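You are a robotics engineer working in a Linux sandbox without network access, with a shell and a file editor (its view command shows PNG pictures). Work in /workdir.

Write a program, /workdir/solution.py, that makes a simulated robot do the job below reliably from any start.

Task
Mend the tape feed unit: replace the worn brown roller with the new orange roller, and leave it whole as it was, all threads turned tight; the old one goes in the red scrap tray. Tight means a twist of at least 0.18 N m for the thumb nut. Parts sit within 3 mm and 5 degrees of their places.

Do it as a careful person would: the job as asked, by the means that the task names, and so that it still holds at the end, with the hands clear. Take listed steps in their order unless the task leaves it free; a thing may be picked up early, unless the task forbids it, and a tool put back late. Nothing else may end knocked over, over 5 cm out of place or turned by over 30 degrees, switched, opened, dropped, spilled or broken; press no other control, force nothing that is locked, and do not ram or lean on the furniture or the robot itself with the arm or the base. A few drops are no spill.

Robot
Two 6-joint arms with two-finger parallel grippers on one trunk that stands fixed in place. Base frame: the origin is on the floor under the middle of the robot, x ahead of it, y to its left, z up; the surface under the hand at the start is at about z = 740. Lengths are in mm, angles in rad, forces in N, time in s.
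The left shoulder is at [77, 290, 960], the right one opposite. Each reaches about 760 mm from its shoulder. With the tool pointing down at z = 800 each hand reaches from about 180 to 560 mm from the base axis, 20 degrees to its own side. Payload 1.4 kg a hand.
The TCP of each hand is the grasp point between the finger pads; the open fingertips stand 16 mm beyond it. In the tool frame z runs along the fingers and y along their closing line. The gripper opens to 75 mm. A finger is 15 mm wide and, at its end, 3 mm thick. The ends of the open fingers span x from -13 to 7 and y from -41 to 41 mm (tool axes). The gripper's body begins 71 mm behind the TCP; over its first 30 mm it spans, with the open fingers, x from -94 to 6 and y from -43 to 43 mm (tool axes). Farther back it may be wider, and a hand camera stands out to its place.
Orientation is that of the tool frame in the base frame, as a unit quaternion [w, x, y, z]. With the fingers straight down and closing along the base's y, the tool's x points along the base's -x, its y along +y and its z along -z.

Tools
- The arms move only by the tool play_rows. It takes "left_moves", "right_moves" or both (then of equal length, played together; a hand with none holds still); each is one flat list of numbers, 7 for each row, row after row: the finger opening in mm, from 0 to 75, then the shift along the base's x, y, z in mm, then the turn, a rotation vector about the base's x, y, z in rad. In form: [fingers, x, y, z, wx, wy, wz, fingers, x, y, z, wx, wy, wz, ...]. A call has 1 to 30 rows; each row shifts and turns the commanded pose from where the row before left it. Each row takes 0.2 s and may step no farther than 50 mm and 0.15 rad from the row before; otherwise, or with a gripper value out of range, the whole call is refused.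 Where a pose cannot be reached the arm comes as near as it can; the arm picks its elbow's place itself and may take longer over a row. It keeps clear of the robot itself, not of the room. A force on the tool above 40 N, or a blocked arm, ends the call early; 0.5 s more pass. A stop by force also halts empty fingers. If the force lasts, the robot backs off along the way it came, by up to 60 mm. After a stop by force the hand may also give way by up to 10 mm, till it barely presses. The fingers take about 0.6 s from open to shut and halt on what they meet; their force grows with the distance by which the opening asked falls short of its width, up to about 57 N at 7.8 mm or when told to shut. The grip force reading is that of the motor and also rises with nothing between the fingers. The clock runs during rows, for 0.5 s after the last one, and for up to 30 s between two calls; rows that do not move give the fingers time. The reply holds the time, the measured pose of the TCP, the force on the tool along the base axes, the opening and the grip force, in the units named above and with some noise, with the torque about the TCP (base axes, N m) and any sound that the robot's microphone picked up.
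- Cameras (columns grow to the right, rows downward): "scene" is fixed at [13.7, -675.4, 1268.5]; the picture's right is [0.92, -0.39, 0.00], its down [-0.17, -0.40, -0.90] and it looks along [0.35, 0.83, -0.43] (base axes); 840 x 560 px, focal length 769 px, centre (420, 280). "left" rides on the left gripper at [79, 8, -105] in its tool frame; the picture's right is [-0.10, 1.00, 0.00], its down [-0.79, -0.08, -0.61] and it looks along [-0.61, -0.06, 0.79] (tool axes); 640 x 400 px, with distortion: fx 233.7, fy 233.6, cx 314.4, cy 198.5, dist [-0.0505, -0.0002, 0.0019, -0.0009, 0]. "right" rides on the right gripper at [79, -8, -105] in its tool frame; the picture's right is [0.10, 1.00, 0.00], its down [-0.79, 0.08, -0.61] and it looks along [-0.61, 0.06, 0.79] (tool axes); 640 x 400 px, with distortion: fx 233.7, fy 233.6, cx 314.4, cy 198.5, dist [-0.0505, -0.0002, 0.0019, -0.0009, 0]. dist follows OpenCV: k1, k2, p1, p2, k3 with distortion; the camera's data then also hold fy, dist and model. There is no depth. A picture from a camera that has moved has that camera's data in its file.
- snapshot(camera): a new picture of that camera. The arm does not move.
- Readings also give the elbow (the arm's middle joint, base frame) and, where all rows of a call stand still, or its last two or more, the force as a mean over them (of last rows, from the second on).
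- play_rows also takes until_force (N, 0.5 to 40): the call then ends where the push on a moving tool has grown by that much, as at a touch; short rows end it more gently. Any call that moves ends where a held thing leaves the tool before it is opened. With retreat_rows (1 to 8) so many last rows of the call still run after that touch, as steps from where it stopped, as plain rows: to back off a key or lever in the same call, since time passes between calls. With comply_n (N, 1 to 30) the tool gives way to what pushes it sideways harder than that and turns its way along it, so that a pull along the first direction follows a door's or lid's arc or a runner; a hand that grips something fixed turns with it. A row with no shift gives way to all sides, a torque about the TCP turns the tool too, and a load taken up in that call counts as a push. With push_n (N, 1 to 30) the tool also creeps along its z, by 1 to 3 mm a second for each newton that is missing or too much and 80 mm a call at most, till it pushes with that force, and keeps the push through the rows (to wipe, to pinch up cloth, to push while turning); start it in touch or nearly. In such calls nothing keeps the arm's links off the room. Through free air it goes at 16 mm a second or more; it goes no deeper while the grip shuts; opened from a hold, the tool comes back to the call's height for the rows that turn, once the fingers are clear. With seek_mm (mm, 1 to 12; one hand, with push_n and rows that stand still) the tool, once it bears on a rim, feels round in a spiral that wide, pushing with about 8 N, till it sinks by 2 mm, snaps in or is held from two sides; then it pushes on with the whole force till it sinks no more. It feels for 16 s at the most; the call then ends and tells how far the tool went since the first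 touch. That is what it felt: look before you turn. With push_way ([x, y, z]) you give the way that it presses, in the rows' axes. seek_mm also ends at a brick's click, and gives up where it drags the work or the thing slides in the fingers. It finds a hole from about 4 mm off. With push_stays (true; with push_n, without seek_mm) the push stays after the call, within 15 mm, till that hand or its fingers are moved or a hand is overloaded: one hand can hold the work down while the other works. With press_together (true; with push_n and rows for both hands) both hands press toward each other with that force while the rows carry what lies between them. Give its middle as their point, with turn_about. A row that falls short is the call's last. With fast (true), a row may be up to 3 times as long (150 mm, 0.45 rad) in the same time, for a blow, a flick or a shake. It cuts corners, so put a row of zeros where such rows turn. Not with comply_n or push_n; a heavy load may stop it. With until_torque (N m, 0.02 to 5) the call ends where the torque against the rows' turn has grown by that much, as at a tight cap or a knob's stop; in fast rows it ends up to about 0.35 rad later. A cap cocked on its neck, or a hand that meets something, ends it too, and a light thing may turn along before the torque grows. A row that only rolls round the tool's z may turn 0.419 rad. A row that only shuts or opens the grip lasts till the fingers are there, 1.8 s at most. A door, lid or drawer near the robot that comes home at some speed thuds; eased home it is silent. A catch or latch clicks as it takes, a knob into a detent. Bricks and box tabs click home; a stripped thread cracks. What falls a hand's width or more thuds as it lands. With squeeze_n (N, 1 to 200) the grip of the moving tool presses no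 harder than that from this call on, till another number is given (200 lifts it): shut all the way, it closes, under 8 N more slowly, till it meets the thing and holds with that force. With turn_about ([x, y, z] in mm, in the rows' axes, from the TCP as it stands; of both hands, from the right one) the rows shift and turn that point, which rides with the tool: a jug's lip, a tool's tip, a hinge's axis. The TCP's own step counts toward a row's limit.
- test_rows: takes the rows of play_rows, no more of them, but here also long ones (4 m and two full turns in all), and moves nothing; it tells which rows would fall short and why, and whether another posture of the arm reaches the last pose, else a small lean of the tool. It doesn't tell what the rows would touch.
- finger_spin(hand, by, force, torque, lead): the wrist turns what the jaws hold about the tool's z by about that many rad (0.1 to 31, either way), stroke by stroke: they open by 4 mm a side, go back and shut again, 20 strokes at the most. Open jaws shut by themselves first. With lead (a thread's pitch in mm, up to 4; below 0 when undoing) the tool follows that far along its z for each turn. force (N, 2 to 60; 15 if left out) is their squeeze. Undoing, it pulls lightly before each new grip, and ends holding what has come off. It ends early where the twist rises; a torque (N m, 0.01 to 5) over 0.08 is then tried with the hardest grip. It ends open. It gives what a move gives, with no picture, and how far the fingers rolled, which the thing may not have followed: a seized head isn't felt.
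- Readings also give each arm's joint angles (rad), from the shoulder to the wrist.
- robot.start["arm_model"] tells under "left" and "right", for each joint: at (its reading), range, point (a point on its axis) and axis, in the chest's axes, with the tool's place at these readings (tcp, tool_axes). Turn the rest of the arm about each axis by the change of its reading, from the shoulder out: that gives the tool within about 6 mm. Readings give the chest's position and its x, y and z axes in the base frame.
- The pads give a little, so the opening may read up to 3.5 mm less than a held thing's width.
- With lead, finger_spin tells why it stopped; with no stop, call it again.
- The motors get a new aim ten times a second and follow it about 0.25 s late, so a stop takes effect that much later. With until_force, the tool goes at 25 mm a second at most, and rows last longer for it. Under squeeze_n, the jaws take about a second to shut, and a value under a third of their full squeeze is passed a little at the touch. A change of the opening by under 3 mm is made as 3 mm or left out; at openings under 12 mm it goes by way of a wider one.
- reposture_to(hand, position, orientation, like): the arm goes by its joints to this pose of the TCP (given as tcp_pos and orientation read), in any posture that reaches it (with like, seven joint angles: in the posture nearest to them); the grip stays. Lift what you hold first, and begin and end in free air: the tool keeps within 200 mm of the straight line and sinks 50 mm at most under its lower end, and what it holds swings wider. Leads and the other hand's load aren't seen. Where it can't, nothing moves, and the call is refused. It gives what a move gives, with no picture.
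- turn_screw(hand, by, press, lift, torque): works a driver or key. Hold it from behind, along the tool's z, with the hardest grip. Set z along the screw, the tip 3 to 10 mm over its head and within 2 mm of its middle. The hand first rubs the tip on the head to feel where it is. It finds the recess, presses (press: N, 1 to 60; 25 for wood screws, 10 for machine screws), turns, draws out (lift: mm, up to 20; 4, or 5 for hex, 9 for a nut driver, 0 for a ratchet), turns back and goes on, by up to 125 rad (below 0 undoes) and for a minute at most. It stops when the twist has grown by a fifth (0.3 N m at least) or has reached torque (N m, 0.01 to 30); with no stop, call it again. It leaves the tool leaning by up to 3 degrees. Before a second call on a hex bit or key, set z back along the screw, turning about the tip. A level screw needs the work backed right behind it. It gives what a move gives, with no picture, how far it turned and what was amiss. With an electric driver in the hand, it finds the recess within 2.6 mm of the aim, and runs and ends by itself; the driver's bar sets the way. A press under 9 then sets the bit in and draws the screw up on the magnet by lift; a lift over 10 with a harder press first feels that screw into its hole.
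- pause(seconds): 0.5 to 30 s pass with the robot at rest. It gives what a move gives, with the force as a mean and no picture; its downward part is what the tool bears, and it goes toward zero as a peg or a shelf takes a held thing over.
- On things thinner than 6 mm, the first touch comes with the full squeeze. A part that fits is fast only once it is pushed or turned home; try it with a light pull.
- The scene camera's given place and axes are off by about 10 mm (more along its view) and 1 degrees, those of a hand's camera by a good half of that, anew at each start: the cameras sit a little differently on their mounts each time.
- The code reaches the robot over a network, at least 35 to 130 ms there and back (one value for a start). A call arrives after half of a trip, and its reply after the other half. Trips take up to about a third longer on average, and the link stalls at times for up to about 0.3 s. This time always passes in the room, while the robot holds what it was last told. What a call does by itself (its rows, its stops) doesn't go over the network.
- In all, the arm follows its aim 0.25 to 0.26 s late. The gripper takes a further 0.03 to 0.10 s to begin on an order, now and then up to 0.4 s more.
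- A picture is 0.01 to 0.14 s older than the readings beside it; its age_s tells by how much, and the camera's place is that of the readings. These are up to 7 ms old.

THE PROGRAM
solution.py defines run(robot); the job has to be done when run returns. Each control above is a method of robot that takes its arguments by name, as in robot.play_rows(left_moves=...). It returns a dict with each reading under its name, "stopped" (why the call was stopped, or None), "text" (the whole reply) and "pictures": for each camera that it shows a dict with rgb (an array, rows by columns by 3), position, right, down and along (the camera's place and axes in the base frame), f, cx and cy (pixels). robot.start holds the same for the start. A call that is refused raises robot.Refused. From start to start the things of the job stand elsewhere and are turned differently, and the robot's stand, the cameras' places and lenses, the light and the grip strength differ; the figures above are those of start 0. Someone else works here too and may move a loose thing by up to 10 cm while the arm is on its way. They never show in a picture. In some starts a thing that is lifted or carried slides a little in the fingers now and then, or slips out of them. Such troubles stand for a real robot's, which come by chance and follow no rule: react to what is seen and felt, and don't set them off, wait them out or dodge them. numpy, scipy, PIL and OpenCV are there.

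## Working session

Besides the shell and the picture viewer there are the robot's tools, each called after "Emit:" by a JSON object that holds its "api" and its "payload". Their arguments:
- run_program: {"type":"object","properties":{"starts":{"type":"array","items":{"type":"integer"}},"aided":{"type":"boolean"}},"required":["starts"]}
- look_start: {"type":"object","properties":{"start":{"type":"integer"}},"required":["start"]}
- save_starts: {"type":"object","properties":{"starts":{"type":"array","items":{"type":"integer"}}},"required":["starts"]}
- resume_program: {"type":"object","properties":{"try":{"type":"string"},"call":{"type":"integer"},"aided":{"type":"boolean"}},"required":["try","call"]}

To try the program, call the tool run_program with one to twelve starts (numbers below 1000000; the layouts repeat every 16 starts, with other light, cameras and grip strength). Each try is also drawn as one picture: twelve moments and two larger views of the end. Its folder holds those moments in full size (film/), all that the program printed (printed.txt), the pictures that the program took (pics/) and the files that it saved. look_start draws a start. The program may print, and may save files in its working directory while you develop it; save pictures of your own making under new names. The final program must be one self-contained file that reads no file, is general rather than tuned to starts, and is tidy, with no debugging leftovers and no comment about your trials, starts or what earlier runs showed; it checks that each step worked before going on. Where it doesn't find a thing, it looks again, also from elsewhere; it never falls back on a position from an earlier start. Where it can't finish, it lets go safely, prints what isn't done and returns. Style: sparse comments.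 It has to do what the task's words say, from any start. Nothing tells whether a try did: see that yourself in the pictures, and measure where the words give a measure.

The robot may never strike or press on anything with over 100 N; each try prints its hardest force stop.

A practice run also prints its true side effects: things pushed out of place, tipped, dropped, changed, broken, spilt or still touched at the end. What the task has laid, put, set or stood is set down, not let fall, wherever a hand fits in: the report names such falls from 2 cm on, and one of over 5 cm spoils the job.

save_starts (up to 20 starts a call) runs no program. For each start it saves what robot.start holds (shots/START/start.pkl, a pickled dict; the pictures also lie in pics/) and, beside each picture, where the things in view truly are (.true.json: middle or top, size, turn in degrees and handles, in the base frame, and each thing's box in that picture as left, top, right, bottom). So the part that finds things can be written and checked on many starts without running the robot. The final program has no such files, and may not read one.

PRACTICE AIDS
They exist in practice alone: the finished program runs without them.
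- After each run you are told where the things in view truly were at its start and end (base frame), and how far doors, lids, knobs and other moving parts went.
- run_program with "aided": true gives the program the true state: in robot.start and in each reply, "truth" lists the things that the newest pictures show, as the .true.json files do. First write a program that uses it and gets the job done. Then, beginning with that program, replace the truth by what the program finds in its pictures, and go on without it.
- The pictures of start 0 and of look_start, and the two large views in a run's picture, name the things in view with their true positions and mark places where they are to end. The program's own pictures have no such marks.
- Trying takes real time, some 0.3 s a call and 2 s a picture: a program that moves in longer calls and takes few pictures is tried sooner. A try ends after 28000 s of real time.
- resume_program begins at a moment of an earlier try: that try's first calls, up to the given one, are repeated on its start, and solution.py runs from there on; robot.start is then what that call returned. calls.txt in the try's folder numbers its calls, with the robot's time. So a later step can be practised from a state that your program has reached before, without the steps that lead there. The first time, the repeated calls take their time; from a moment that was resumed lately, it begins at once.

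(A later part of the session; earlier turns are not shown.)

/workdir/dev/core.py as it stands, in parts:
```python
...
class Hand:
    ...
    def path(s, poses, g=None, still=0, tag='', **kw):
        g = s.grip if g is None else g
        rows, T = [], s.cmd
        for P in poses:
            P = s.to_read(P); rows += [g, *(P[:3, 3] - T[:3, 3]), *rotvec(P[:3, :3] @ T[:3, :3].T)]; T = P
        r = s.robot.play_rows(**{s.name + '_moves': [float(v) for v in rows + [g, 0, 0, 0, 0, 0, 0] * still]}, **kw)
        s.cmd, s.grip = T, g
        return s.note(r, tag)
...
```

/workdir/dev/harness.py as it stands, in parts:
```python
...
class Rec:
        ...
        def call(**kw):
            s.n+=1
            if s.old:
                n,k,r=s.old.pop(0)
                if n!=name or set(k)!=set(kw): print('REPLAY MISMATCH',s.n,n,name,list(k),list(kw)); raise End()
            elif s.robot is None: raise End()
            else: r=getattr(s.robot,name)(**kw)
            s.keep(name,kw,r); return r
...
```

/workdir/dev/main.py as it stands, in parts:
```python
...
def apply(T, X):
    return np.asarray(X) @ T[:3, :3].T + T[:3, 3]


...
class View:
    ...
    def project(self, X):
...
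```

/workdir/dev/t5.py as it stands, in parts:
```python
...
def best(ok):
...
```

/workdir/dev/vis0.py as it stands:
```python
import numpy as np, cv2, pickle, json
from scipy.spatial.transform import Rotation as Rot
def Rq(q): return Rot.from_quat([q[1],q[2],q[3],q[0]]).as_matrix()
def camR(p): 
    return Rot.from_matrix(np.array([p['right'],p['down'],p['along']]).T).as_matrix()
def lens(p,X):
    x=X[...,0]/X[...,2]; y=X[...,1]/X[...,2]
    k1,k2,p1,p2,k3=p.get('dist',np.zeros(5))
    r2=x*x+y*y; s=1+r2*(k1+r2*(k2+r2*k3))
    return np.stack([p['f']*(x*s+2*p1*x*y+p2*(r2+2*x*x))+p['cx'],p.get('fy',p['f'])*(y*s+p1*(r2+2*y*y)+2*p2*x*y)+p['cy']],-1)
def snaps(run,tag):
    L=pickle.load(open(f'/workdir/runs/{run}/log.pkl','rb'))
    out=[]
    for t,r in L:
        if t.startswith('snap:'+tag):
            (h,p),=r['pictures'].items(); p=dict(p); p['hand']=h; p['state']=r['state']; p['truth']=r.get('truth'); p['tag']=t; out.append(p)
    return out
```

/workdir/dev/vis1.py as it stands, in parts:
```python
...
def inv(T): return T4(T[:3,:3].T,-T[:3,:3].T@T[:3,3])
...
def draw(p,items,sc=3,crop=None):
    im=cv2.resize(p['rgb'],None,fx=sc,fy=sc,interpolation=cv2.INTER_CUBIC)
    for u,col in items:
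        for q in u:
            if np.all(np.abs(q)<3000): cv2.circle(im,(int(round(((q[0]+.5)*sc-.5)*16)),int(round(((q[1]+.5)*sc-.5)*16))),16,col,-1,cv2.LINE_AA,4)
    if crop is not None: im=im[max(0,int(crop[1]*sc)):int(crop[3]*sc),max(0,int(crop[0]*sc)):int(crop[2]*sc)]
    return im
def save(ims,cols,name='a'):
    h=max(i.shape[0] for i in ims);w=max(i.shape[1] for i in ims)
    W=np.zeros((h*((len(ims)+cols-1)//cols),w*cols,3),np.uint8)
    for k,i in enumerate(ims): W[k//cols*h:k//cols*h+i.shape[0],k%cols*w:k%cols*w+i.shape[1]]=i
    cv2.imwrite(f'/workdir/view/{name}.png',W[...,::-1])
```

```bash
cd /workdir && echo 5; sed -n 152,172p runs/019_start5/printed.txt | cut -c1-260; echo 8; sed -n 180,197p runs/019_start8/printed.txt | cut -c1-220; echo 6;  sed -n 150,165p runs/019_start6/printed.txt | cut -c1-200; echo 7; sed -n 80,104p runs/019_start7/printed.txt | cut -c1-260
```

```text
5
     spot orange roller True [14] roll 1.00(0.90)/1.00 roll 0.59(0.55)/1.00 roll 0.55(0.51)/1.00 [-143.9  -46.9  -40. ] err [23.1 -7.4  0. ] tilt 0/2
#137 236.2 l move<travel pad [ 276.8 -154.4  860.3] yaw -90 F [ 0.4 -0.8 -3.7] tq -0.02 g 46.4  
#138 237.4 l move<travel pad [ 221.4 -135.7  861.8] yaw -90 F [ 2.5 -6.3  0.3] tq -0.04 g 46.4  
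#139 look find<close_in<pick unit 0.97(0.95)/0.50 sighted True shift [ 0.1 10.1 -5.8] [-1.8  3.   2.3]
     spot orange roller True roll 0.00(0.00)/0.00 roll 0.99(0.98)/1.00 [-173.3  -37.5  -39.7] err [ 1.7 -0.   0.3] tilt 0/0
#140 241.8 l move<travel pad [300.8 384.8 971.5] yaw 0 F [-4.1 -0.5 -1.6] tq 0.04 g 46.4  
#141 244.9 r move<travel pad [ 190.6 -127.7  863.7] yaw -45 F [-0.3 -1.1  2.1] tq 0.04 g 45.6  
#142 look find<close_in<pick  sighted False shift [ 3.7 -1.5 -1.4] [-3.1  0.6  1. ]
     spot orange roller True roll 1.00(1.00)/1.00 [-175.8  -42.5  -41. ] err [-0.8 -5.  -1. ] tilt 0/0
#143 246.3 r move<travel pad [ 190.8 -130.8  799.9] yaw -45 F [-0.2  0.8  2.5] tq -0.02 g 45.6  row 3 (row 3: the arm would meet the robot's body; short by 25.0 mm and 0.0 rad)
#144 look close_in<pick<shift  sighted False shift [ 3.7 -1.5 -1.4] [-3.1  0.6  1. ]
     spot orange roller True roll 1.00(1.00)/1.00 [-175.3  -42.   -42. ] err [-0.3 -4.5 -2. ] tilt 0/0
#145 247.2 r move<close_in pad [ 189.7 -130.9  799. ] yaw -45 F [0.3 0.4 2.2] tq 0.01 g 45.6  row 1 (row 1: the arm would meet the robot's body; short by 7.0 mm and 0.0 rad)
Trying again: the right hand fell short.
#146 248.9 r move<recover pad [ 194.  -130.8  866.2] yaw -45 F [-0.3  1.3 -2.4] tq -0.07 g 45.6  
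#147 250.0 r move<travel pad [ 194.1 -130.8  866.3] yaw -45 F [ 0.6  1.  -1.9] tq -0.02 g 45.6  
#148 look find<close_in<pick unit 0.36(0.34)/0.31 unit 0.95(0.93)/0.29 sighted False shift [ 3.7 -1.5 -1.4] [-3.1  0.6  1. ]
     spot orange roller True roll 1.00(1.00)/1.00 [-174.7  -43.3  -41.3] err [ 0.3 -5.8 -1.3] tilt 0/0
#149 251.4 r move<travel pad [ 193.4 -132.5  780.1] yaw -45 F [-0.9  1.5  2.1] tq -0.03 g 45.6  
#150 look close_in<pick<shift  sighted False shift [ 3.7 -1.5 -1.4] [-3.1  0.6  1. ]
     spot orange roller True roll 1.00(0.99)/1.00 [-175.2  -41.5  -43.3] err [-0.2 -4.  -3.3] tilt 0/0
8
#164 275.6 r move<put_on pad [426.3 -68.5 815.2] yaw 90 F [ 2.9  1.4 -1.7] tq 0.03 g 46.1  
#165 276.6 r move<put_on pad [426.9 -67.5 862. ] yaw 90 F [-0.1 -0.6 -2.8] tq 0.05 g 46.1  
Done: put the orange roller on.
#166 278.7 r move<travel pad [370.1 111.4 863.3] yaw 90 F [-6.4 -8.  -1.4] tq 0.09 g 41.1  
#167 look find<close_in<pick  sighted False shift [ 5.4 -1.7  3. ] [ 1.7 -0.6 -1.8]
     spot bridge True brid 1.00(0.96)/0.81 [-54.5 194.7 -37.9] err [ 5.5 -2.8  2.1] tilt 0/0
#168 280.1 r move<travel pad [370.  111.9 779. ] yaw 90 F [-0.2 -0.9  1.7] tq 0.08 g 41.1  
#169 look close_in<pick<fetch  sighted False shift [ 5.4 -1.7  3. ] [ 1.7 -0.6 -1.8]
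     spot bridge False [43] brid 1.00(0.95)/0.68 brid 1.00(0.94)/0.68 brid 1.00(0.92)/0.68  
Trying again: the bridge does not show from close by.
#170 283.3 r move<recover pad [369.9 109.8 863.6] yaw 90 F [ 0.6 -0.2 -2.3] tq 0.04 g 41.1  
#171 284.2 r move<travel pad [370.1 108.4 863.9] yaw 90 F [ 5.3  6.6 -0.3] tq 0.02 g 41.1  
#172 look find<close_in<pick  sighted False shift [ 5.4 -1.7  3. ] [ 1.7 -0.6 -1.8]
     spot bridge True [15] brid 1.00(0.93)/0.95 brid 1.00(0.92)/0.95 brid 1.00(0.91)/0.95 [-91.1 234.2 -37. ] err [ 5.9 -2.3  3. ] tilt 0/0
#173 286.4 r move<travel pad [333.3 148.5 866.6] yaw 90 F [1.6 3.8 2. ] tq 0.06 g 41.1  
#174 look find<close_in<pick  sighted False shift [ 5.4 -1.7  3. ] [ 1.7 -0.6 -1.8]
     spot bridge True brid 1.00(0.96)/0.84 [-90.2 234.7 -36.5] err [ 6.8 -1.8  3.5] tilt 0/0
#175 287.8 r move<travel pad [336.3 147.2 778.8] yaw 89 F [-4.6 -8.2  0.5] tq -0.01 g 41.1  
6
#128 226.8 l sink<set_down pad [465.8 278.4 761.4] yaw -90 F [-1.6 -0.1  0.6] tq 0.04 g 31.1  
#129 227.6 l sink<set_down pad [465.8 278.3 758.3] yaw -90 F [-2.6 -0.2  0.3] tq 0.03 g 31.1  
#130 228.3 l sink<set_down pad [466.3 278.  755.8] yaw -90 F [-0.8 -1.1  1.3] tq 0.03 g 31.1  
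#131 229.1 l sink<set_down pad [466.2 278.4 754. ] yaw -90 F [4.8 0.6 5.6] tq 0.04 g 31.1  
#132 229.8 l sink<set_down pad [465.8 278.2 753.2] yaw -90 F [-4.8 -0.7 10.3] tq -0.01 g 31.1  
#133 230.6 l sink<set_down pad [466.2 278.1 754.3] yaw -90 F [-1.7  0.   5. ] tq 0.0 g 31.1  
#134 231.5 l release<set_down pad [465.6 278.7 752.4] yaw -90 F [1.8 1.2 2.7] tq 0.01 g 46.3  
#135 232.9 l move<set_down pad [465.  277.7 862.3] yaw -90 F [-0.3 -1.2 -2.6] tq -0.02 g 46.3  
#136 look scrap  sighted False shift [-4.   4.9 -0.8] [4.1 1.1 2.9]
Trying again: the worn roller does not show in the tray.
#137 233.7 l move<recover pad [464.8 277.5 864.3] yaw -90 F [ 5.6  0.1 -0.5] tq 0.01 g 46.3  
#138 look find<recover  sighted False shift [-4.   4.9 -0.8] [4.1 1.1 2.9]
     spot worn roller True  [ 57.4 309.4 -35.7] err [5.4 9.9 0.3] tilt 0/0
Done: put the worn roller in the scrap tray.
#139 237.3 l move<travel pad [300.6 379.7 969.6] yaw -1 F [-0.4 -0.4 -2.3] tq -0.03 g 46.3  
#140 239.5 r move<travel pad [ 343.7 -190.4  867.1] yaw 0 F [ 0.1 -1.   1.5] tq 0.0 g 46.1  
7
#73 155.1 l shut<unscrew pad [418.2  75.8 836.4] yaw -140 F [-6.2  2.6  1.1] tq 0.0 g 24.6  
#74 157.5 l unscrew<take_off pad [421.8  78.2 837.4] yaw 75 F [ -0.2   0.4 -10.3] tq -0.08 g 24.6  
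#75 160.8 l shut<unscrew pad [418.3  75.7 836.8] yaw -140 F [-4.   1.6  0.5] tq 0.07 g 24.4  
#76 163.2 l unscrew<take_off pad [418.3  76.8 843.6] yaw 75 F [ 2.4 -0.9 -0.2] tq -0.05 g 24.4  
#77 164.4 l pull<unscrew pad [417.8  76.7 850.8] yaw 75 F [-1.7  1.7 -2.1] tq -0.03 g 24.4  
#78 165.2 l move<unscrew pad [418.2  76.9 862.7] yaw 74 F [ 4.6 -3.1 -1.8] tq 0.05 g 24.4  
#79 166.5 l move<travel pad [380.6  70.6 864.1] yaw 48 F [ 2.3 -0.8 -0.2] tq 0.02 g 0.0 stopped in row 4 (left hand): the held thing left the tool; the commanded pose is now the measured one 
Trying again: the thumb nut slipped out of the fingers.
#80 167.7 l release<recover pad [380.7  70.4 863.9] yaw 48 F [-0.2  1.   0.4] tq -0.01 g 40.0  
#81 168.4 l move<recover pad [380.7  70.4 864.1] yaw 48 F [-2.1  0.8 -0.9] tq 0.03 g 40.0  
#82 look find<recover unit 1.00(0.96)/0.68 sighted True shift [-1.6 -6.1  1.1] [ 4.2 -1.6 -2.5]
     lift None nut 0.00(0.00)/0.00 
     spot thumb nut True [26] nut 0.97(0.94)/1.00 nut 0.94(0.88)/1.00 nut 0.90(0.81)/1.00 [-29.7  53.7  10. ] err [ 2.3  1.1 -3. ] tilt 90/90
#83 172.2 l move<travel pad [300.1 381.  969.9] yaw 0 F [-1.7 -1.5 -1. ] tq 0.04 g 40.0  
#84 177.4 r move<travel pad [390.3  74.3 867.5] yaw 149 F [-3.3 -7.8 -1. ] tq -0.06 g 39.7  
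#85 look find<close_in<pick unit 0.99(0.94)/0.98 sighted True shift [ 9.2 -6.3 -5.2] [-0.5  3.  -0.7]
     spot thumb nut False [131] nut 0.68(0.67)/1.00 nut 0.55(0.53)/1.00 nut 0.58(0.53)/1.00  
#86 181.4 r move<travel pad [392.9  69.1 869.7] yaw 131 F [-3.2 -5.9 -0.9] tq 0.01 g 39.7  row 4 (row 4: joint 4 at its end (1 is at the shoulder); short by 3.0 mm and 0.052 rad)
Trying again: the right hand fell short.
#87 182.3 r move<recover pad [392.9  69.1 869.7] yaw 131 F [-3.5 -5.3 -0.4] tq 0.05 g 39.7  
#88 184.1 r move<travel pad [390.9  74.  861.3] yaw 149 F [3.1 7.4 0.3] tq -0.06 g 39.7  
#89 look find<close_in<pick unit 0.98(0.98)/0.97 sighted True shift [10.  -6.2 -6.2] [-0.7  3.3 -0.7]
     spot thumb nut False [131] nut 0.76(0.65)/1.00 nut 0.53(0.52)/1.00 nut 0.57(0.50)/1.00  
#90 187.8 r move<travel pad [390.9  74.  868.1] yaw 134 F [3.  4.2 0.9] tq 0.03 g 39.7  row 3 (row 3: joint 4 at its end (1 is at the shoulder); short by 2.0 mm and 0.052 rad)
Trying again: the right hand fell short.
```

```bash
cd /workdir && cat dev/raw.py; cat dev/show.py; cat dev/vis1.py | head -40; sed -n 55,80p runs/019_start9/printed.txt | cut -c1-200
```

```text
import sys
sys.path.insert(0,'/workdir/dev')
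import harness, numpy as np, cv2
from vis1 import save
L=harness.load(sys.argv[1]); ims=[]
for c in sys.argv[2:]:
    c,*crop=[int(v) for v in c.split(',')]
    p=list(L[c][2]['pictures'].values())[0]['rgb']
    if crop:
        x,y,r=crop; p=cv2.resize(p[max(y-r,0):y+r,max(x-r,0):x+r],(480,480),interpolation=cv2.INTER_CUBIC)
    p=p.copy(); cv2.putText(p,str(c),(4,16),0,.5,(255,255,0)); ims.append(p)
save(ims,2 if ims[0].shape[1]>500 else 3)
"""show.py RUN call call ... : replays and draws the fits of these looks"""
import sys,io,contextlib
sys.path.insert(0,'/workdir/dev')
import numpy as np, cv2, harness
from vis1 import draw,save
def views(run,calls):
    got={}
    def hook(rec,job,h,v):
        if rec.n in calls: got[rec.n]=v
    harness.HOOK[:]=[hook]
    with contextlib.redirect_stdout(io.StringIO()):
        harness.go(None,run,upto=max(calls)+1)
    return got
if __name__=='__main__':
    import main as m
    run=sys.argv[1]; calls=[int(c) for c in sys.argv[2:]]
    got=views(run,calls); ims=[]
    for c in calls:
        v=got[c]; items=[]
        for o,f in getattr(v,'fits',[]):
            for layer,X,D in o(m.inv(f.pose)[:3,3]): items.append((v.project(m.apply(f.pose,X)),(255,0,255) if f.match>.78 else (0,255,255)))
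        ims.append(draw(v.picture,items,1.5))
    save(ims,2)
from vis0 import *
from scipy.optimize import least_squares
from scipy.ndimage import map_coordinates, gaussian_filter1d
def T4(R,p):
    T=np.eye(4);T[:3,:3]=R;T[:3,3]=p;return T
def inv(T): return T4(T[:3,:3].T,-T[:3,:3].T@T[:3,3])
def ap(T,X): return X@T[:3,:3].T+T[:3,3]
def step(v): return T4(Rot.from_rotvec(v[3:]).as_matrix(),v[:3])
def chans(rgb):
    r,g,b=[rgb[...,i].astype(np.float32) for i in range(3)]
    return dict(white=r*.7+b*.3,red=r-g,brass=r-b,dark=-(r+2*g+b)/4,light=(r+2*g+b)/4)
def seg(a,b,n,m=0.06):
    a,b=np.array(a,float),np.array(b,float); t=np.linspace(m,1-m,n)[:,None]
    return a+t*(b-a),np.tile((b-a)/np.linalg.norm(b-a),(n,1))
def cat(L): return np.vstack([l[0] for l in L]),np.vstack([l[1] for l in L])
def boxsil(eye,a,b,z0,z1,n=30):
    c=[(a,-b),(a,b),(-a,b),(-a,-b)]; vis=[eye[0]>a,eye[1]>b,eye[0]<-a,eye[1]<-b]
    return cat([seg((*c[i],z0 if vis[i] else z1),(*c[(i+1)%4],z0 if vis[i] else z1),n) for i in range(4)])
def cylsil(eye,c,r,z0,z1,n=40):
    a=np.arange(n)*2*np.pi/n; u=np.c_[np.cos(a),np.sin(a)]
    near=(eye[:2]-c-r*u)*u; near=near.sum(1)>0
    return np.c_[c+r*u,np.where(near,z0,z1)],np.c_[-u[:,1],u[:,0],0*a]
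def normals(p,T,X,D):
    u=lens(p,ap(T,X)); t=lens(p,ap(T,X+0.2*D))-u; t/=np.linalg.norm(t,axis=1)[:,None]
    return u,np.c_[-t[:,1],t[:,0]]
def edges(img,u,n,reach,thr):
    s=np.arange(-reach-2,reach+2.01,0.25)
    P=u[:,None]+s[None,:,None]*n[:,None]; t=np.c_[n[:,1],-n[:,0]][:,None]
    prof=sum(map_coordinates(img,[(P+k*t)[...,1],(P+k*t)[...,0]],order=1,mode='nearest') for k in(-1,0,1))/3
    g=-gaussian_filter1d(prof,2.5,axis=1,order=1)*4
    g=g[:,7:-7]; s=s[7:-7]
    w=g*np.exp(-0.5*(s/reach)**2)
    pk=(g[:,1:-1]>=g[:,:-2])&(g[:,1:-1]>g[:,2:]); w=np.where(pk,w[:,1:-1],-1)
    i=w.argmax(1)+1; k=np.arange(len(u))
    a,b,c=g[k,i-1],g[k,i],g[k,i+1]
    d=s[i]+0.25*0.5*(a-c)/np.minimum(a-2*b+c,-1e-6)
    ok=(w.max(1)>0)&(b>thr)&(u[:,0]>4)&(u[:,0]<img.shape[1]-4)&(u[:,1]>4)&(u[:,1]<img.shape[0]-4)
    return u+d[:,None]*n,ok,b
def draw(p,items,sc=3,crop=None):
    im=cv2.resize(p['rgb'],None,fx=sc,fy=sc,interpolation=cv2.INTER_CUBIC)
Done: take the first thumb nut off.
#50 101.1 r move<travel pad [ 301.8 -381.9  969.8] yaw 0 F [-2.7  0.1 -1.4] tq 0.01 g 39.8  
#51 106.3 l move<travel pad [370.8  24.4 865.4] yaw -150 F [-3.7  3.5 -0.2] tq 0.03 g 40.0  
#52 look look_at_unit<reach_in<unscrew unit 0.80(0.80)/0.97 unit 0.80(0.80)/0.97 sighted False shift [-2.  -2.3  1.5] [-0.7 -1.6 -1.6]
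Trying again: the unit does not show clearly.
#53 107.2 l move<recover pad [372.9  23.7 865.8] yaw -150 F [-4.8  3.9 -0.7] tq 0.06 g 40.0  
#54 108.0 l move<travel pad [369.4  25.4 863.7] yaw -150 F [ 0.2  0.4 -2.2] tq 0.06 g 40.0  
#55 look look_at_unit<reach_in<unscrew unit 0.82(0.81)/0.97 unit 0.82(0.82)/0.97 sighted True shift [-1.4 -1.1  0.6] [-1.  -1.4 -1.3]
#56 108.9 l move<reach_in pad [370.2  25.2 852.1] yaw -150 F [-1.9  1.3  1.2] tq 0.0 g 40.0  
#57 look look_at_unit<reach_in<unscrew unit 0.78(0.78)/1.00 unit 0.77(0.77)/1.00 sighted False shift [-1.4 -1.1  0.6] [-1.  -1.4 -1.3]
Trying again: the unit does not show clearly.
#58 109.9 l move<recover pad [371.5  25.  862.6] yaw -150 F [-0.1  1.1 -2.8] tq 0.02 g 40.0  
#59 110.7 l move<travel pad [371.7  24.8 862.7] yaw -150 F [ 0.2 -0.7 -1.6] tq 0.05 g 40.0  
#60 look look_at_unit<reach_in<unscrew unit 0.81(0.81)/0.97 unit 0.81(0.81)/0.97 sighted True shift [-1.6 -1.7  0.5] [-1.1 -1.3 -1.4]
#61 111.6 l move<reach_in pad [370.8  26.5 851.8] yaw -150 F [-1.2  0.   1.9] tq 0.04 g 40.0  
#62 look look_at_unit<reach_in<unscrew unit 0.79(0.78)/1.00 unit 0.79(0.79)/1.00 sighted False shift [-1.6 -1.7  0.5] [-1.1 -1.3 -1.4]
Trying again: the unit does not show clearly.
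#63 112.5 l move<recover pad [372.5  25.4 863.1] yaw -150 F [-1.9 -0.3 -2.9] tq 0.02 g 40.0  
#64 113.3 l move<travel pad [371.3  24.9 864.1] yaw -150 F [ 4.4 -2.4  0.6] tq -0.05 g 40.0  
#65 look look_at_unit<reach_in<unscrew unit 0.84(0.84)/0.97 unit 0.84(0.84)/0.97 sighted True shift [-2.1 -1.6  0.5] [-1.  -1.4 -1.5]
#66 114.3 l move<reach_in pad [371.2  23.6 852.9] yaw -150 F [-0.8  0.4  2.6] tq -0.02 g 40.0  
#67 look look_at_unit<reach_in<unscrew unit 0.79(0.78)/1.00 unit 0.79(0.79)/1.00 sighted False shift [-2.1 -1.6  0.5] [-1.  -1.4 -1.5]
Trying again: the unit does not show clearly.
#68 115.2 l move<recover pad [372.5  23.9 863.9] yaw -150 F [ 0.5 -1.1 -2.4] tq 0.01 g 40.0  
#69 116.0 l move<travel pad [371.1  25.  865. ] yaw -150 F [-2.2  1.7 -2.6] tq -0.01 g 40.0  
#70 look look_at_unit<reach_in<unscrew unit 0.83(0.83)/0.97 unit 0.83(0.83)/0.97 sighted True shift [-2.  -1.4  0.6] [-1.1 -1.5 -1.5]
```

```bash
cd /workdir && cat > dev/show.py <<'E'
"""show.py RUN call[,x,y,r] ... : replays and draws the (best) fits of these looks"""
import sys,io,contextlib
sys.path.insert(0,'/workdir/dev')
import numpy as np, cv2, harness
from vis1 import draw,save
def views(run,calls,current=False):
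    got={}
    def hook(rec,job,h,v):
        if rec.n in calls: got[rec.n]=v
    harness.HOOK[:]=[hook]
    with contextlib.redirect_stdout(io.StringIO()):
        rec=harness.go(None,run,upto=max(calls)+1,current=current)
    return got,rec.m
if __name__=='__main__':
    run=sys.argv[1]; args=[[int(v) for v in c.split(',')] for c in sys.argv[2:]]
    got,m=views(run,[a[0] for a in args]); ims=[]
    for c,*crop in args:
        v=got[c]; items=[]; best={}
        for o,f in getattr(v,'fits',[]):
            k=getattr(o,'__self__',None)
            if k not in best or f.merit>best[k][1].merit: best[k]=(o,f)
        for o,f in best.values():
            for layer,X,D in o(m.inv(f.pose)[:3,3]):
                if len(X): items.append((v.project(m.apply(f.pose,X)),(255,0,255) if f.match>.78 else (0,255,255)))
        if crop:
            x,y,r=crop; sc=240/r; im=draw(v.picture,items,sc); im=im[int(max(y-r,0)*sc):int((y+r)*sc),int(max(x-r,0)*sc):int((x+r)*sc)]
            ims.append(cv2.resize(im,(480,480)))
        else: ims.append(draw(v.picture,items,1.25))
    save(ims,2 if ims[0].shape[1]>500 else 3)
E
sed -n 40,60p dev/vis1.py; sed -n 225,243p runs/019_start9/printed.txt | cut -c1-230; python3 dev/show.py 019_start9 52 57
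```

```text
    im=cv2.resize(p['rgb'],None,fx=sc,fy=sc,interpolation=cv2.INTER_CUBIC)
    for u,col in items:
        for q in u:
            if np.all(np.abs(q)<3000): cv2.circle(im,(int(round(((q[0]+.5)*sc-.5)*16)),int(round(((q[1]+.5)*sc-.5)*16))),16,col,-1,cv2.LINE_AA,4)
    if crop is not None: im=im[max(0,int(crop[1]*sc)):int(crop[3]*sc),max(0,int(crop[0]*sc)):int(crop[2]*sc)]
    return im
def save(ims,cols,name='a'):
    h=max(i.shape[0] for i in ims);w=max(i.shape[1] for i in ims)
    W=np.zeros((h*((len(ims)+cols-1)//cols),w*cols,3),np.uint8)
    for k,i in enumerate(ims): W[k//cols*h:k//cols*h+i.shape[0],k%cols*w:k%cols*w+i.shape[1]]=i
    cv2.imwrite(f'/workdir/view/{name}.png',W[...,::-1])
#202 288.4 r sink<put_on pad [369.6 -22.8 791.8] yaw 90 F [2.5 2.2 7.7] tq -0.05 g 30.9  
#203 look load_lift<put_on roll 0.52(0.48)/0.65 roll 0.53(0.49)/0.65 unit 1.00(1.00)/0.33 sighted False shift [ 2.   1.3 -0.3] [-2.5 -0.8 -0.2] grasp [-2.2 -0.3  1.7] [ -3.1   0.1 -17.2] load [-1.1 16.7 -0.5] 17.1 err [-1.   0.1 -
#204 289.9 r release<put_on pad [369.7 -22.6 792.3] yaw 90 F [ 0.5 -0.1  1. ] tq 0.0 g 46.1  
#205 291.1 r move<put_on pad [369.8 -23.  813.1] yaw 90 F [-0.2 -0.1 -2.4] tq -0.03 g 46.1  
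#206 292.0 r move<put_on pad [369.3 -24.5 863.8] yaw 90 F [ 1.8  1.7 -1.5] tq -0.03 g 46.1  
Done: put the orange roller on.
#207 294.0 r move<travel pad [311.4 164.  867.1] yaw 89 F [-5.  -7.9 -1.4] tq 0.07 g 41.0  
#208 look find<close_in<pick  sighted False shift [ 2.   1.3 -0.3] [-2.5 -0.8 -0.2]
     spot bridge True brid 1.00(0.96)/0.76 [-59.  198.5 -38.9] err [-2.   1.   1.1] tilt 0/0
#209 295.3 r move<travel pad [309.5 162.9 775.4] yaw 89 F [2.5 4.2 0.6] tq 0.02 g 41.0  
#210 look close_in<pick<fetch  sighted False shift [ 2.   1.3 -0.3] [-2.5 -0.8 -0.2]
     spot bridge True brid 1.00(0.96)/1.00 [-59.4 199.5 -36.4] err [-2.4  2.   3.6] tilt 0/0
#211 296.7 r move<close_in pad [310.5 163.5 751.9] yaw 90 F [-0.2  0.7  2. ] tq -0.02 g 41.0  
#212 298.4 r shut<pick pad [311.3 163.4 751.2] yaw 90 F [0.3 0.6 2.8] tq 0.02 g 25.7  
#213 300.1 r move<pick pad [311.  163.2 865.1] yaw 90 F [-5.3 -9.2 -1.9] tq 0.04 g 25.7  
#214 302.1 r move<travel pad [285.9 -40.9 862.6] yaw 89 F [ 2.5  2.5 -0.8] tq -0.06 g 25.7  
#215 look offers<put_on brid 0.69(0.64)/0.84 brid 0.69(0.64)/0.84 unit 0.98(0.96)/0.51 sighted True shift [ 4.6 -1.9  0.7] [-2.3 -0.5 -0.6] grasp [0. 0. 0.] [ -46.6   -0.  -173.9] load [-83.   -6.6  77.2] 179.1 err [ 0.  -0.1  4.2
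Trying again: the bridge does not show in the fingers.
#216 303.0 r move<recover pad [287.9 -43.7 864. ] yaw 89 F [ 0.1 -2.2  0.5] tq 0.02 g 25.7  
```

View /workdir/view/a.png

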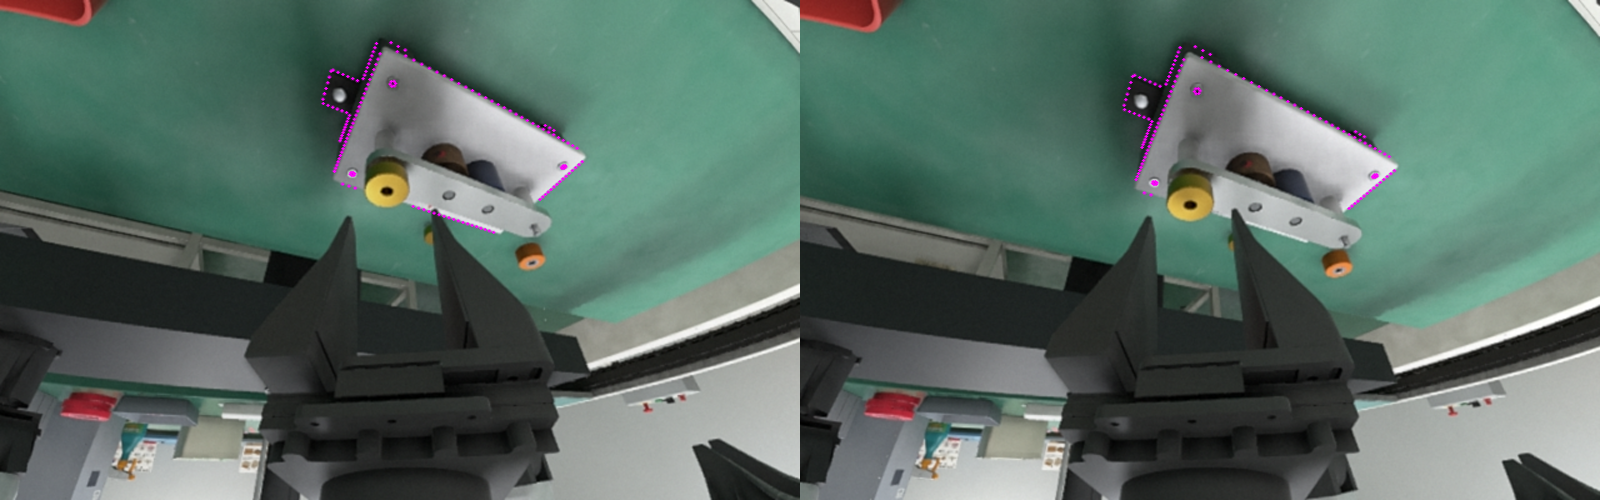

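```bash
cd /workdir && python3 dev/show.py 019_start9 215,330,190,170 52,380,110,110 && cp view/a.png view/b.png && python3 dev/raw.py 019_start7 82 85 && cp view/a.png view/c.png; grep -n 'spot thumb nut' runs/019_start6/printed.txt | tail -12 | cut -c1-150; sed -n 385,392p runs/019_start6/printed.txt | cut -c1-200
```

```text
391:     spot thumb nut False [157] nut 1.00(0.99)/0.25 nut 1.00(0.98)/0.22 nut 1.00(0.98)/0.19  
394:     spot thumb nut False [53] nut 1.00(0.99)/0.32 nut 1.00(0.98)/0.34 nut 1.00(0.98)/0.25  
398:     spot thumb nut False [157] nut 0.60(0.59)/1.00 nut 0.60(0.58)/1.00 nut 0.58(0.56)/1.00  
401:     spot thumb nut False [157] nut 0.55(0.53)/0.36 nut 0.57(0.51)/1.00 nut 0.54(0.49)/1.00  
404:     spot thumb nut False [157] nut 0.73(0.68)/0.82 nut 0.67(0.66)/0.84 nut 0.72(0.65)/0.86  
407:     spot thumb nut False [157] nut 1.00(0.99)/0.21 nut 1.00(0.99)/0.24 nut 1.00(0.99)/0.22  
410:     spot thumb nut False [132] nut 1.00(0.98)/0.19 nut 0.57(0.57)/1.00 nut 0.57(0.54)/1.00  
413:     spot thumb nut False [105] nut 0.64(0.63)/0.50 nut 0.64(0.63)/0.50 nut 0.63(0.58)/0.65  
416:     spot thumb nut False [157] nut 0.58(0.56)/1.00 nut 0.57(0.56)/1.00 nut 0.60(0.55)/1.00  
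419:     spot thumb nut False [132] nut 1.00(0.99)/0.26 nut 0.65(0.60)/0.60 nut 0.62(0.58)/0.65  
422:     spot thumb nut False [132] nut 1.00(0.99)/0.22 nut 0.73(0.68)/0.67 nut 0.71(0.65)/0.72  
425:     spot thumb nut False [132] nut 1.00(0.99)/0.29 nut 0.72(0.70)/0.42 nut 0.77(0.68)/0.41  
     spot thumb nut False [132] nut 1.00(0.99)/0.24 nut 0.59(0.53)/0.81 nut 0.57(0.51)/0.79  
#325 545.8 l move<travel pad [401.1 149.7 970.6] yaw -68 F [-5.   1.5 -1.3] tq 0.02 g 41.2  
#326 look find<close_in<pick  sighted False shift [-4.4  7.2 -2.4] [3.4 0.5 3.1]
     spot thumb nut False [132] nut 1.00(0.99)/0.21 nut 1.00(0.97)/0.43 nut 1.00(0.97)/0.38  
#327 550.5 l move<travel pad [420.6 379.3 970.6] yaw -1 F [-4.5 -1.1 -2.2] tq -0.06 g 41.2  
#328 look find<close_in<pick  sighted False shift [-4.4  7.2 -2.4] [3.4 0.5 3.1]
     spot thumb nut False [157] nut 1.00(0.99)/0.25 nut 1.00(0.98)/0.22 nut 1.00(0.98)/0.19  
#329 556.3 l move<travel pad [329.4   0.2 970.5] yaw -46 F [-4.2  6.2 -2.8] tq -0.03 g 41.2  
```

View /workdir/view/b.png

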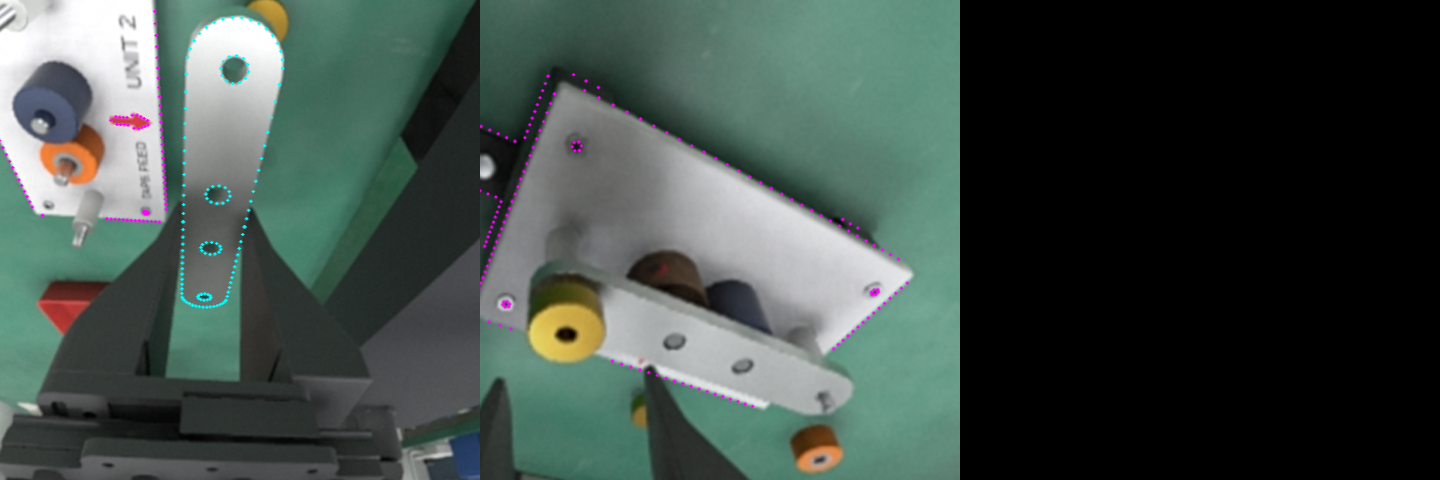

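View /workdir/view/c.png

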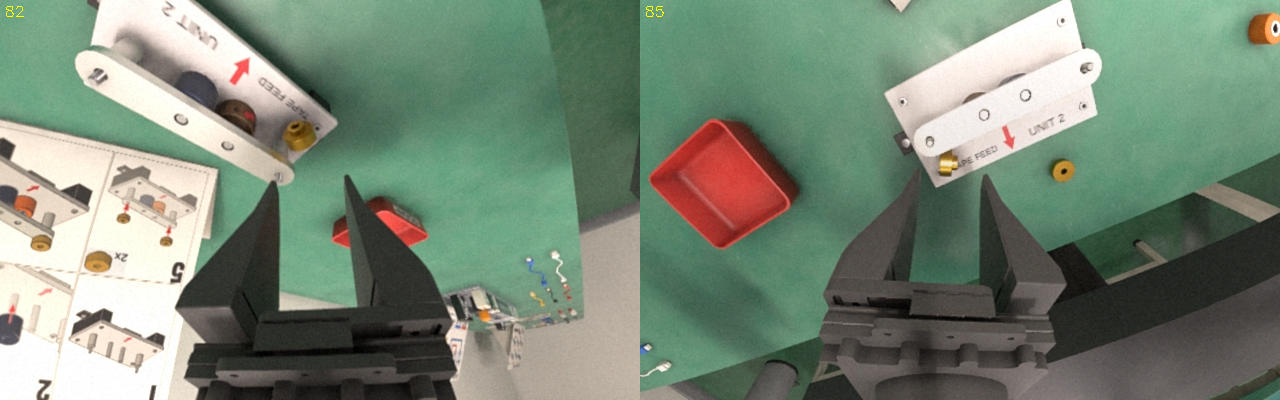

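```bash
cd /workdir && python3 dev/show.py 019_start7 82,298,136,36 85,307,163,36 89,307,163,36; grep -n 'spot thumb nut' runs/019_start6/printed.txt | head -24 | cut -c1-170; sed -n 340,362p runs/019_start6/printed.txt | cut -c1-170
```

```text
45:     spot thumb nut True [26] nut 1.00(0.96)/1.00 nut 0.82(0.77)/1.00 nut 0.81(0.77)/1.00 [ 45.3 -74.3  13.7] err [ 1.3 -0.8 -2.3] tilt 180/180
49:     spot thumb nut False [27] nut 0.86(0.83)/0.24 nut 0.38(0.36)/0.31 nut 0.26(0.26)/0.38  
52:     spot thumb nut True [26] nut 1.00(0.95)/1.00 nut 0.89(0.83)/1.00 nut 0.87(0.82)/1.00 [ 44.8 -72.4  14.8] err [ 0.8  1.1 -1.2] tilt 180/180
55:     spot thumb nut False [54] nut 0.57(0.57)/0.61 nut 0.61(0.52)/0.59 nut 0.50(0.48)/0.56  
61:     spot thumb nut False [53] nut 0.51(0.50)/0.73 nut 0.48(0.46)/1.00 nut 0.53(0.42)/1.00  
64:     spot thumb nut False [182] nut 0.97(0.95)/0.34 nut 0.93(0.92)/0.36 nut 0.94(0.92)/0.43  
67:     spot thumb nut True [52] nut 0.96(0.93)/0.51 nut 0.91(0.91)/0.59 nut 0.89(0.88)/0.52 [  72.  -107.8  -37.3] err [ 32.3 -38.  -39.6] tilt 45/180
110:     spot thumb nut True nut 1.00(0.98)/1.00 [-105.7   44.1  -40.4] err [ 0.3  0.6 -0.4] tilt 0/0
240:     spot thumb nut False [27] nut 0.96(0.95)/0.30 nut 0.96(0.95)/0.30 nut 0.96(0.95)/0.30  
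243:     spot thumb nut False [157] nut 1.00(0.99)/0.32 nut 1.00(0.99)/0.32 nut 1.00(0.98)/0.35  
246:     spot thumb nut False [106] nut 1.00(0.99)/0.24 nut 0.57(0.56)/1.00 nut 0.60(0.55)/1.00  
249:     spot thumb nut False [27] nut 1.00(0.96)/0.47 nut 0.97(0.92)/0.48 nut 1.00(0.92)/0.45  
252:     spot thumb nut False [156] nut 1.00(0.99)/0.33 nut 1.00(0.99)/0.33 nut 1.00(0.99)/0.34  
255:     spot thumb nut True [27] nut 0.96(0.94)/0.54 nut 0.95(0.94)/0.43 nut 0.96(0.94)/0.55 [ 72.9 -79.7 -39.7] err [ 27.5  -0.7 -42.1] tilt 45/180
258:     spot thumb nut False [182] nut 1.00(0.99)/0.29 nut 1.00(0.99)/0.30 nut 1.00(0.98)/0.28  
261:     spot thumb nut False [182] nut 1.00(0.99)/0.30 nut 1.00(0.99)/0.30 nut 1.00(0.99)/0.35  
264:     spot thumb nut False [106] nut 1.00(0.99)/0.26 nut 0.63(0.61)/1.00 nut 0.62(0.60)/1.00  
267:     spot thumb nut False [52] nut 1.00(0.96)/0.47 nut 1.00(0.95)/0.46 nut 1.00(0.95)/0.46  
270:     spot thumb nut False [156] nut 1.00(0.99)/0.34 nut 1.00(0.99)/0.35 nut 1.00(0.98)/0.33  
273:     spot thumb nut True [78] nut 1.00(0.99)/0.47 nut 1.00(0.99)/0.47 nut 1.00(0.98)/0.49 [-104.1   19.9  -47.1] err [  1.9 -23.6  -7.1] tilt 0/0
276:     spot thumb nut False [131] nut 0.54(0.52)/1.00 nut 0.52(0.50)/1.00 nut 0.52(0.49)/1.00  
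279:     spot thumb nut False [131] nut 0.59(0.57)/1.00 nut 0.60(0.54)/1.00 nut 0.52(0.50)/1.00  
282:     spot thumb nut False [156] nut 1.00(0.98)/0.29 nut 1.00(0.98)/0.30 nut 1.00(0.98)/0.29  
285:     spot thumb nut False [131] nut 0.71(0.66)/1.00 nut 0.70(0.64)/1.00 nut 0.68(0.62)/1.00  
#289 472.1 r run_down<screw_on pad [410.8 -90.6 831.8] yaw -75 F [-6.3 -3.5  0.3] tq 0.09 g 24.8  
#290 475.8 r shut<run_down pad [409.6 -91.7 832.2] yaw 140 F [-1.6 -0.4  0.8] tq -0.02 g 24.8  
#291 479.4 r run_down<screw_on pad [411.1 -91.1 832. ] yaw -75 F [-2.1 -1.5 -0.4] tq 0.09 g 24.7  
#292 483.1 r shut<run_down pad [409.6 -91.9 831.6] yaw 140 F [-5.9 -1.5  0.3] tq 0.04 g 24.5  
#293 485.5 r run_down<screw_on pad [411.1 -89.1 832.3] yaw -39 F [3.7 3.  2.6] tq -0.28 g 24.5 stopped in row 9 (right hand): the torque grew by the amount asked; the com
#294 488.0 r run_down<screw_on pad [408.6 -92.2 832.9] yaw 141 F [-5.7 -2.9 -0.5] tq -0.1 g 39.4  
#295 look look_at_unit<run_down<screw_on unit 0.84(0.83)/1.00 unit 0.85(0.84)/1.00 sighted True shift [-0.5  0.4  0.3] [0.1 2.4 0.7]
     lift 1.45 nut 0.95(0.93)/1.00 err [0.  0.5 1.5] tilt 0/0
#296 489.6 r move<tighten pad [408.5 -93.  829.8] yaw 125 F [-3.8 -2.2 -1.4] tq 0.05 g 39.4  
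#297 490.8 r shut<tighten pad [410.1 -91.7 830.4] yaw 125 F [-1.4 -0.5  0.4] tq 0.06 g 25.0  
#298 492.1 r tighten<screw_on pad [410.2 -90.6 830.7] yaw 115 F [ 0.6  0.3 -0.4] tq 0.22 g 24.7  
#299 493.3 r tighten<screw_on pad [410.3 -90.1 830.8] yaw 107 F [5.  2.6 3. ] tq 0.44 g 24.7  
#300 494.4 r tighten<screw_on pad [410.6 -88.5 831.1] yaw 97 F [1.2 1.3 0.8] tq 0.47 g 24.8  
#301 495.6 r tighten<screw_on pad [410.8 -89.9 831.3] yaw 87 F [-4.9 -2.8 -0.2] tq 0.35 g 24.8  
#302 496.7 r tighten<screw_on pad [411.6 -88.3 831.6] yaw 77 F [4.9 2.8 2.4] tq 0.32 g 24.5  
#303 497.9 r tighten<screw_on pad [412.2 -87.6 831.9] yaw 69 F [5.5 3.3 1.3] tq 0.57 g 24.7  
#304 499.0 r tighten<screw_on pad [411.8 -89.  831.8] yaw 58 F [-0.2 -1.4  1.3] tq 0.37 g 25.0  
#305 500.1 r tighten<screw_on pad [411.9 -89.2 831.7] yaw 48 F [-4.4 -2.3  1. ] tq 0.26 g 24.7  
#306 500.9 r release<tighten pad [410.1 -91.2 831.1] yaw 46 F [-5.  -2.3 -0.2] tq 0.04 g 39.6  
#307 501.6 r move<screw_on pad [409.6 -92.3 863.1] yaw 47 F [-0.1  0.7 -3.1] tq -0.03 g 39.6  
Done: screw the first thumb nut tight.
#308 504.4 r move<travel pad [ 300.1 -380.1  971.7] yaw 1 F [-2.8  0.9 -2.1] tq -0.03 g 39.6  
#309 508.0 l move<travel pad [302.8  14.5 866.3] yaw -90 F [-2.1  1.5  1.6] tq 0.05 g 41.2  
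```

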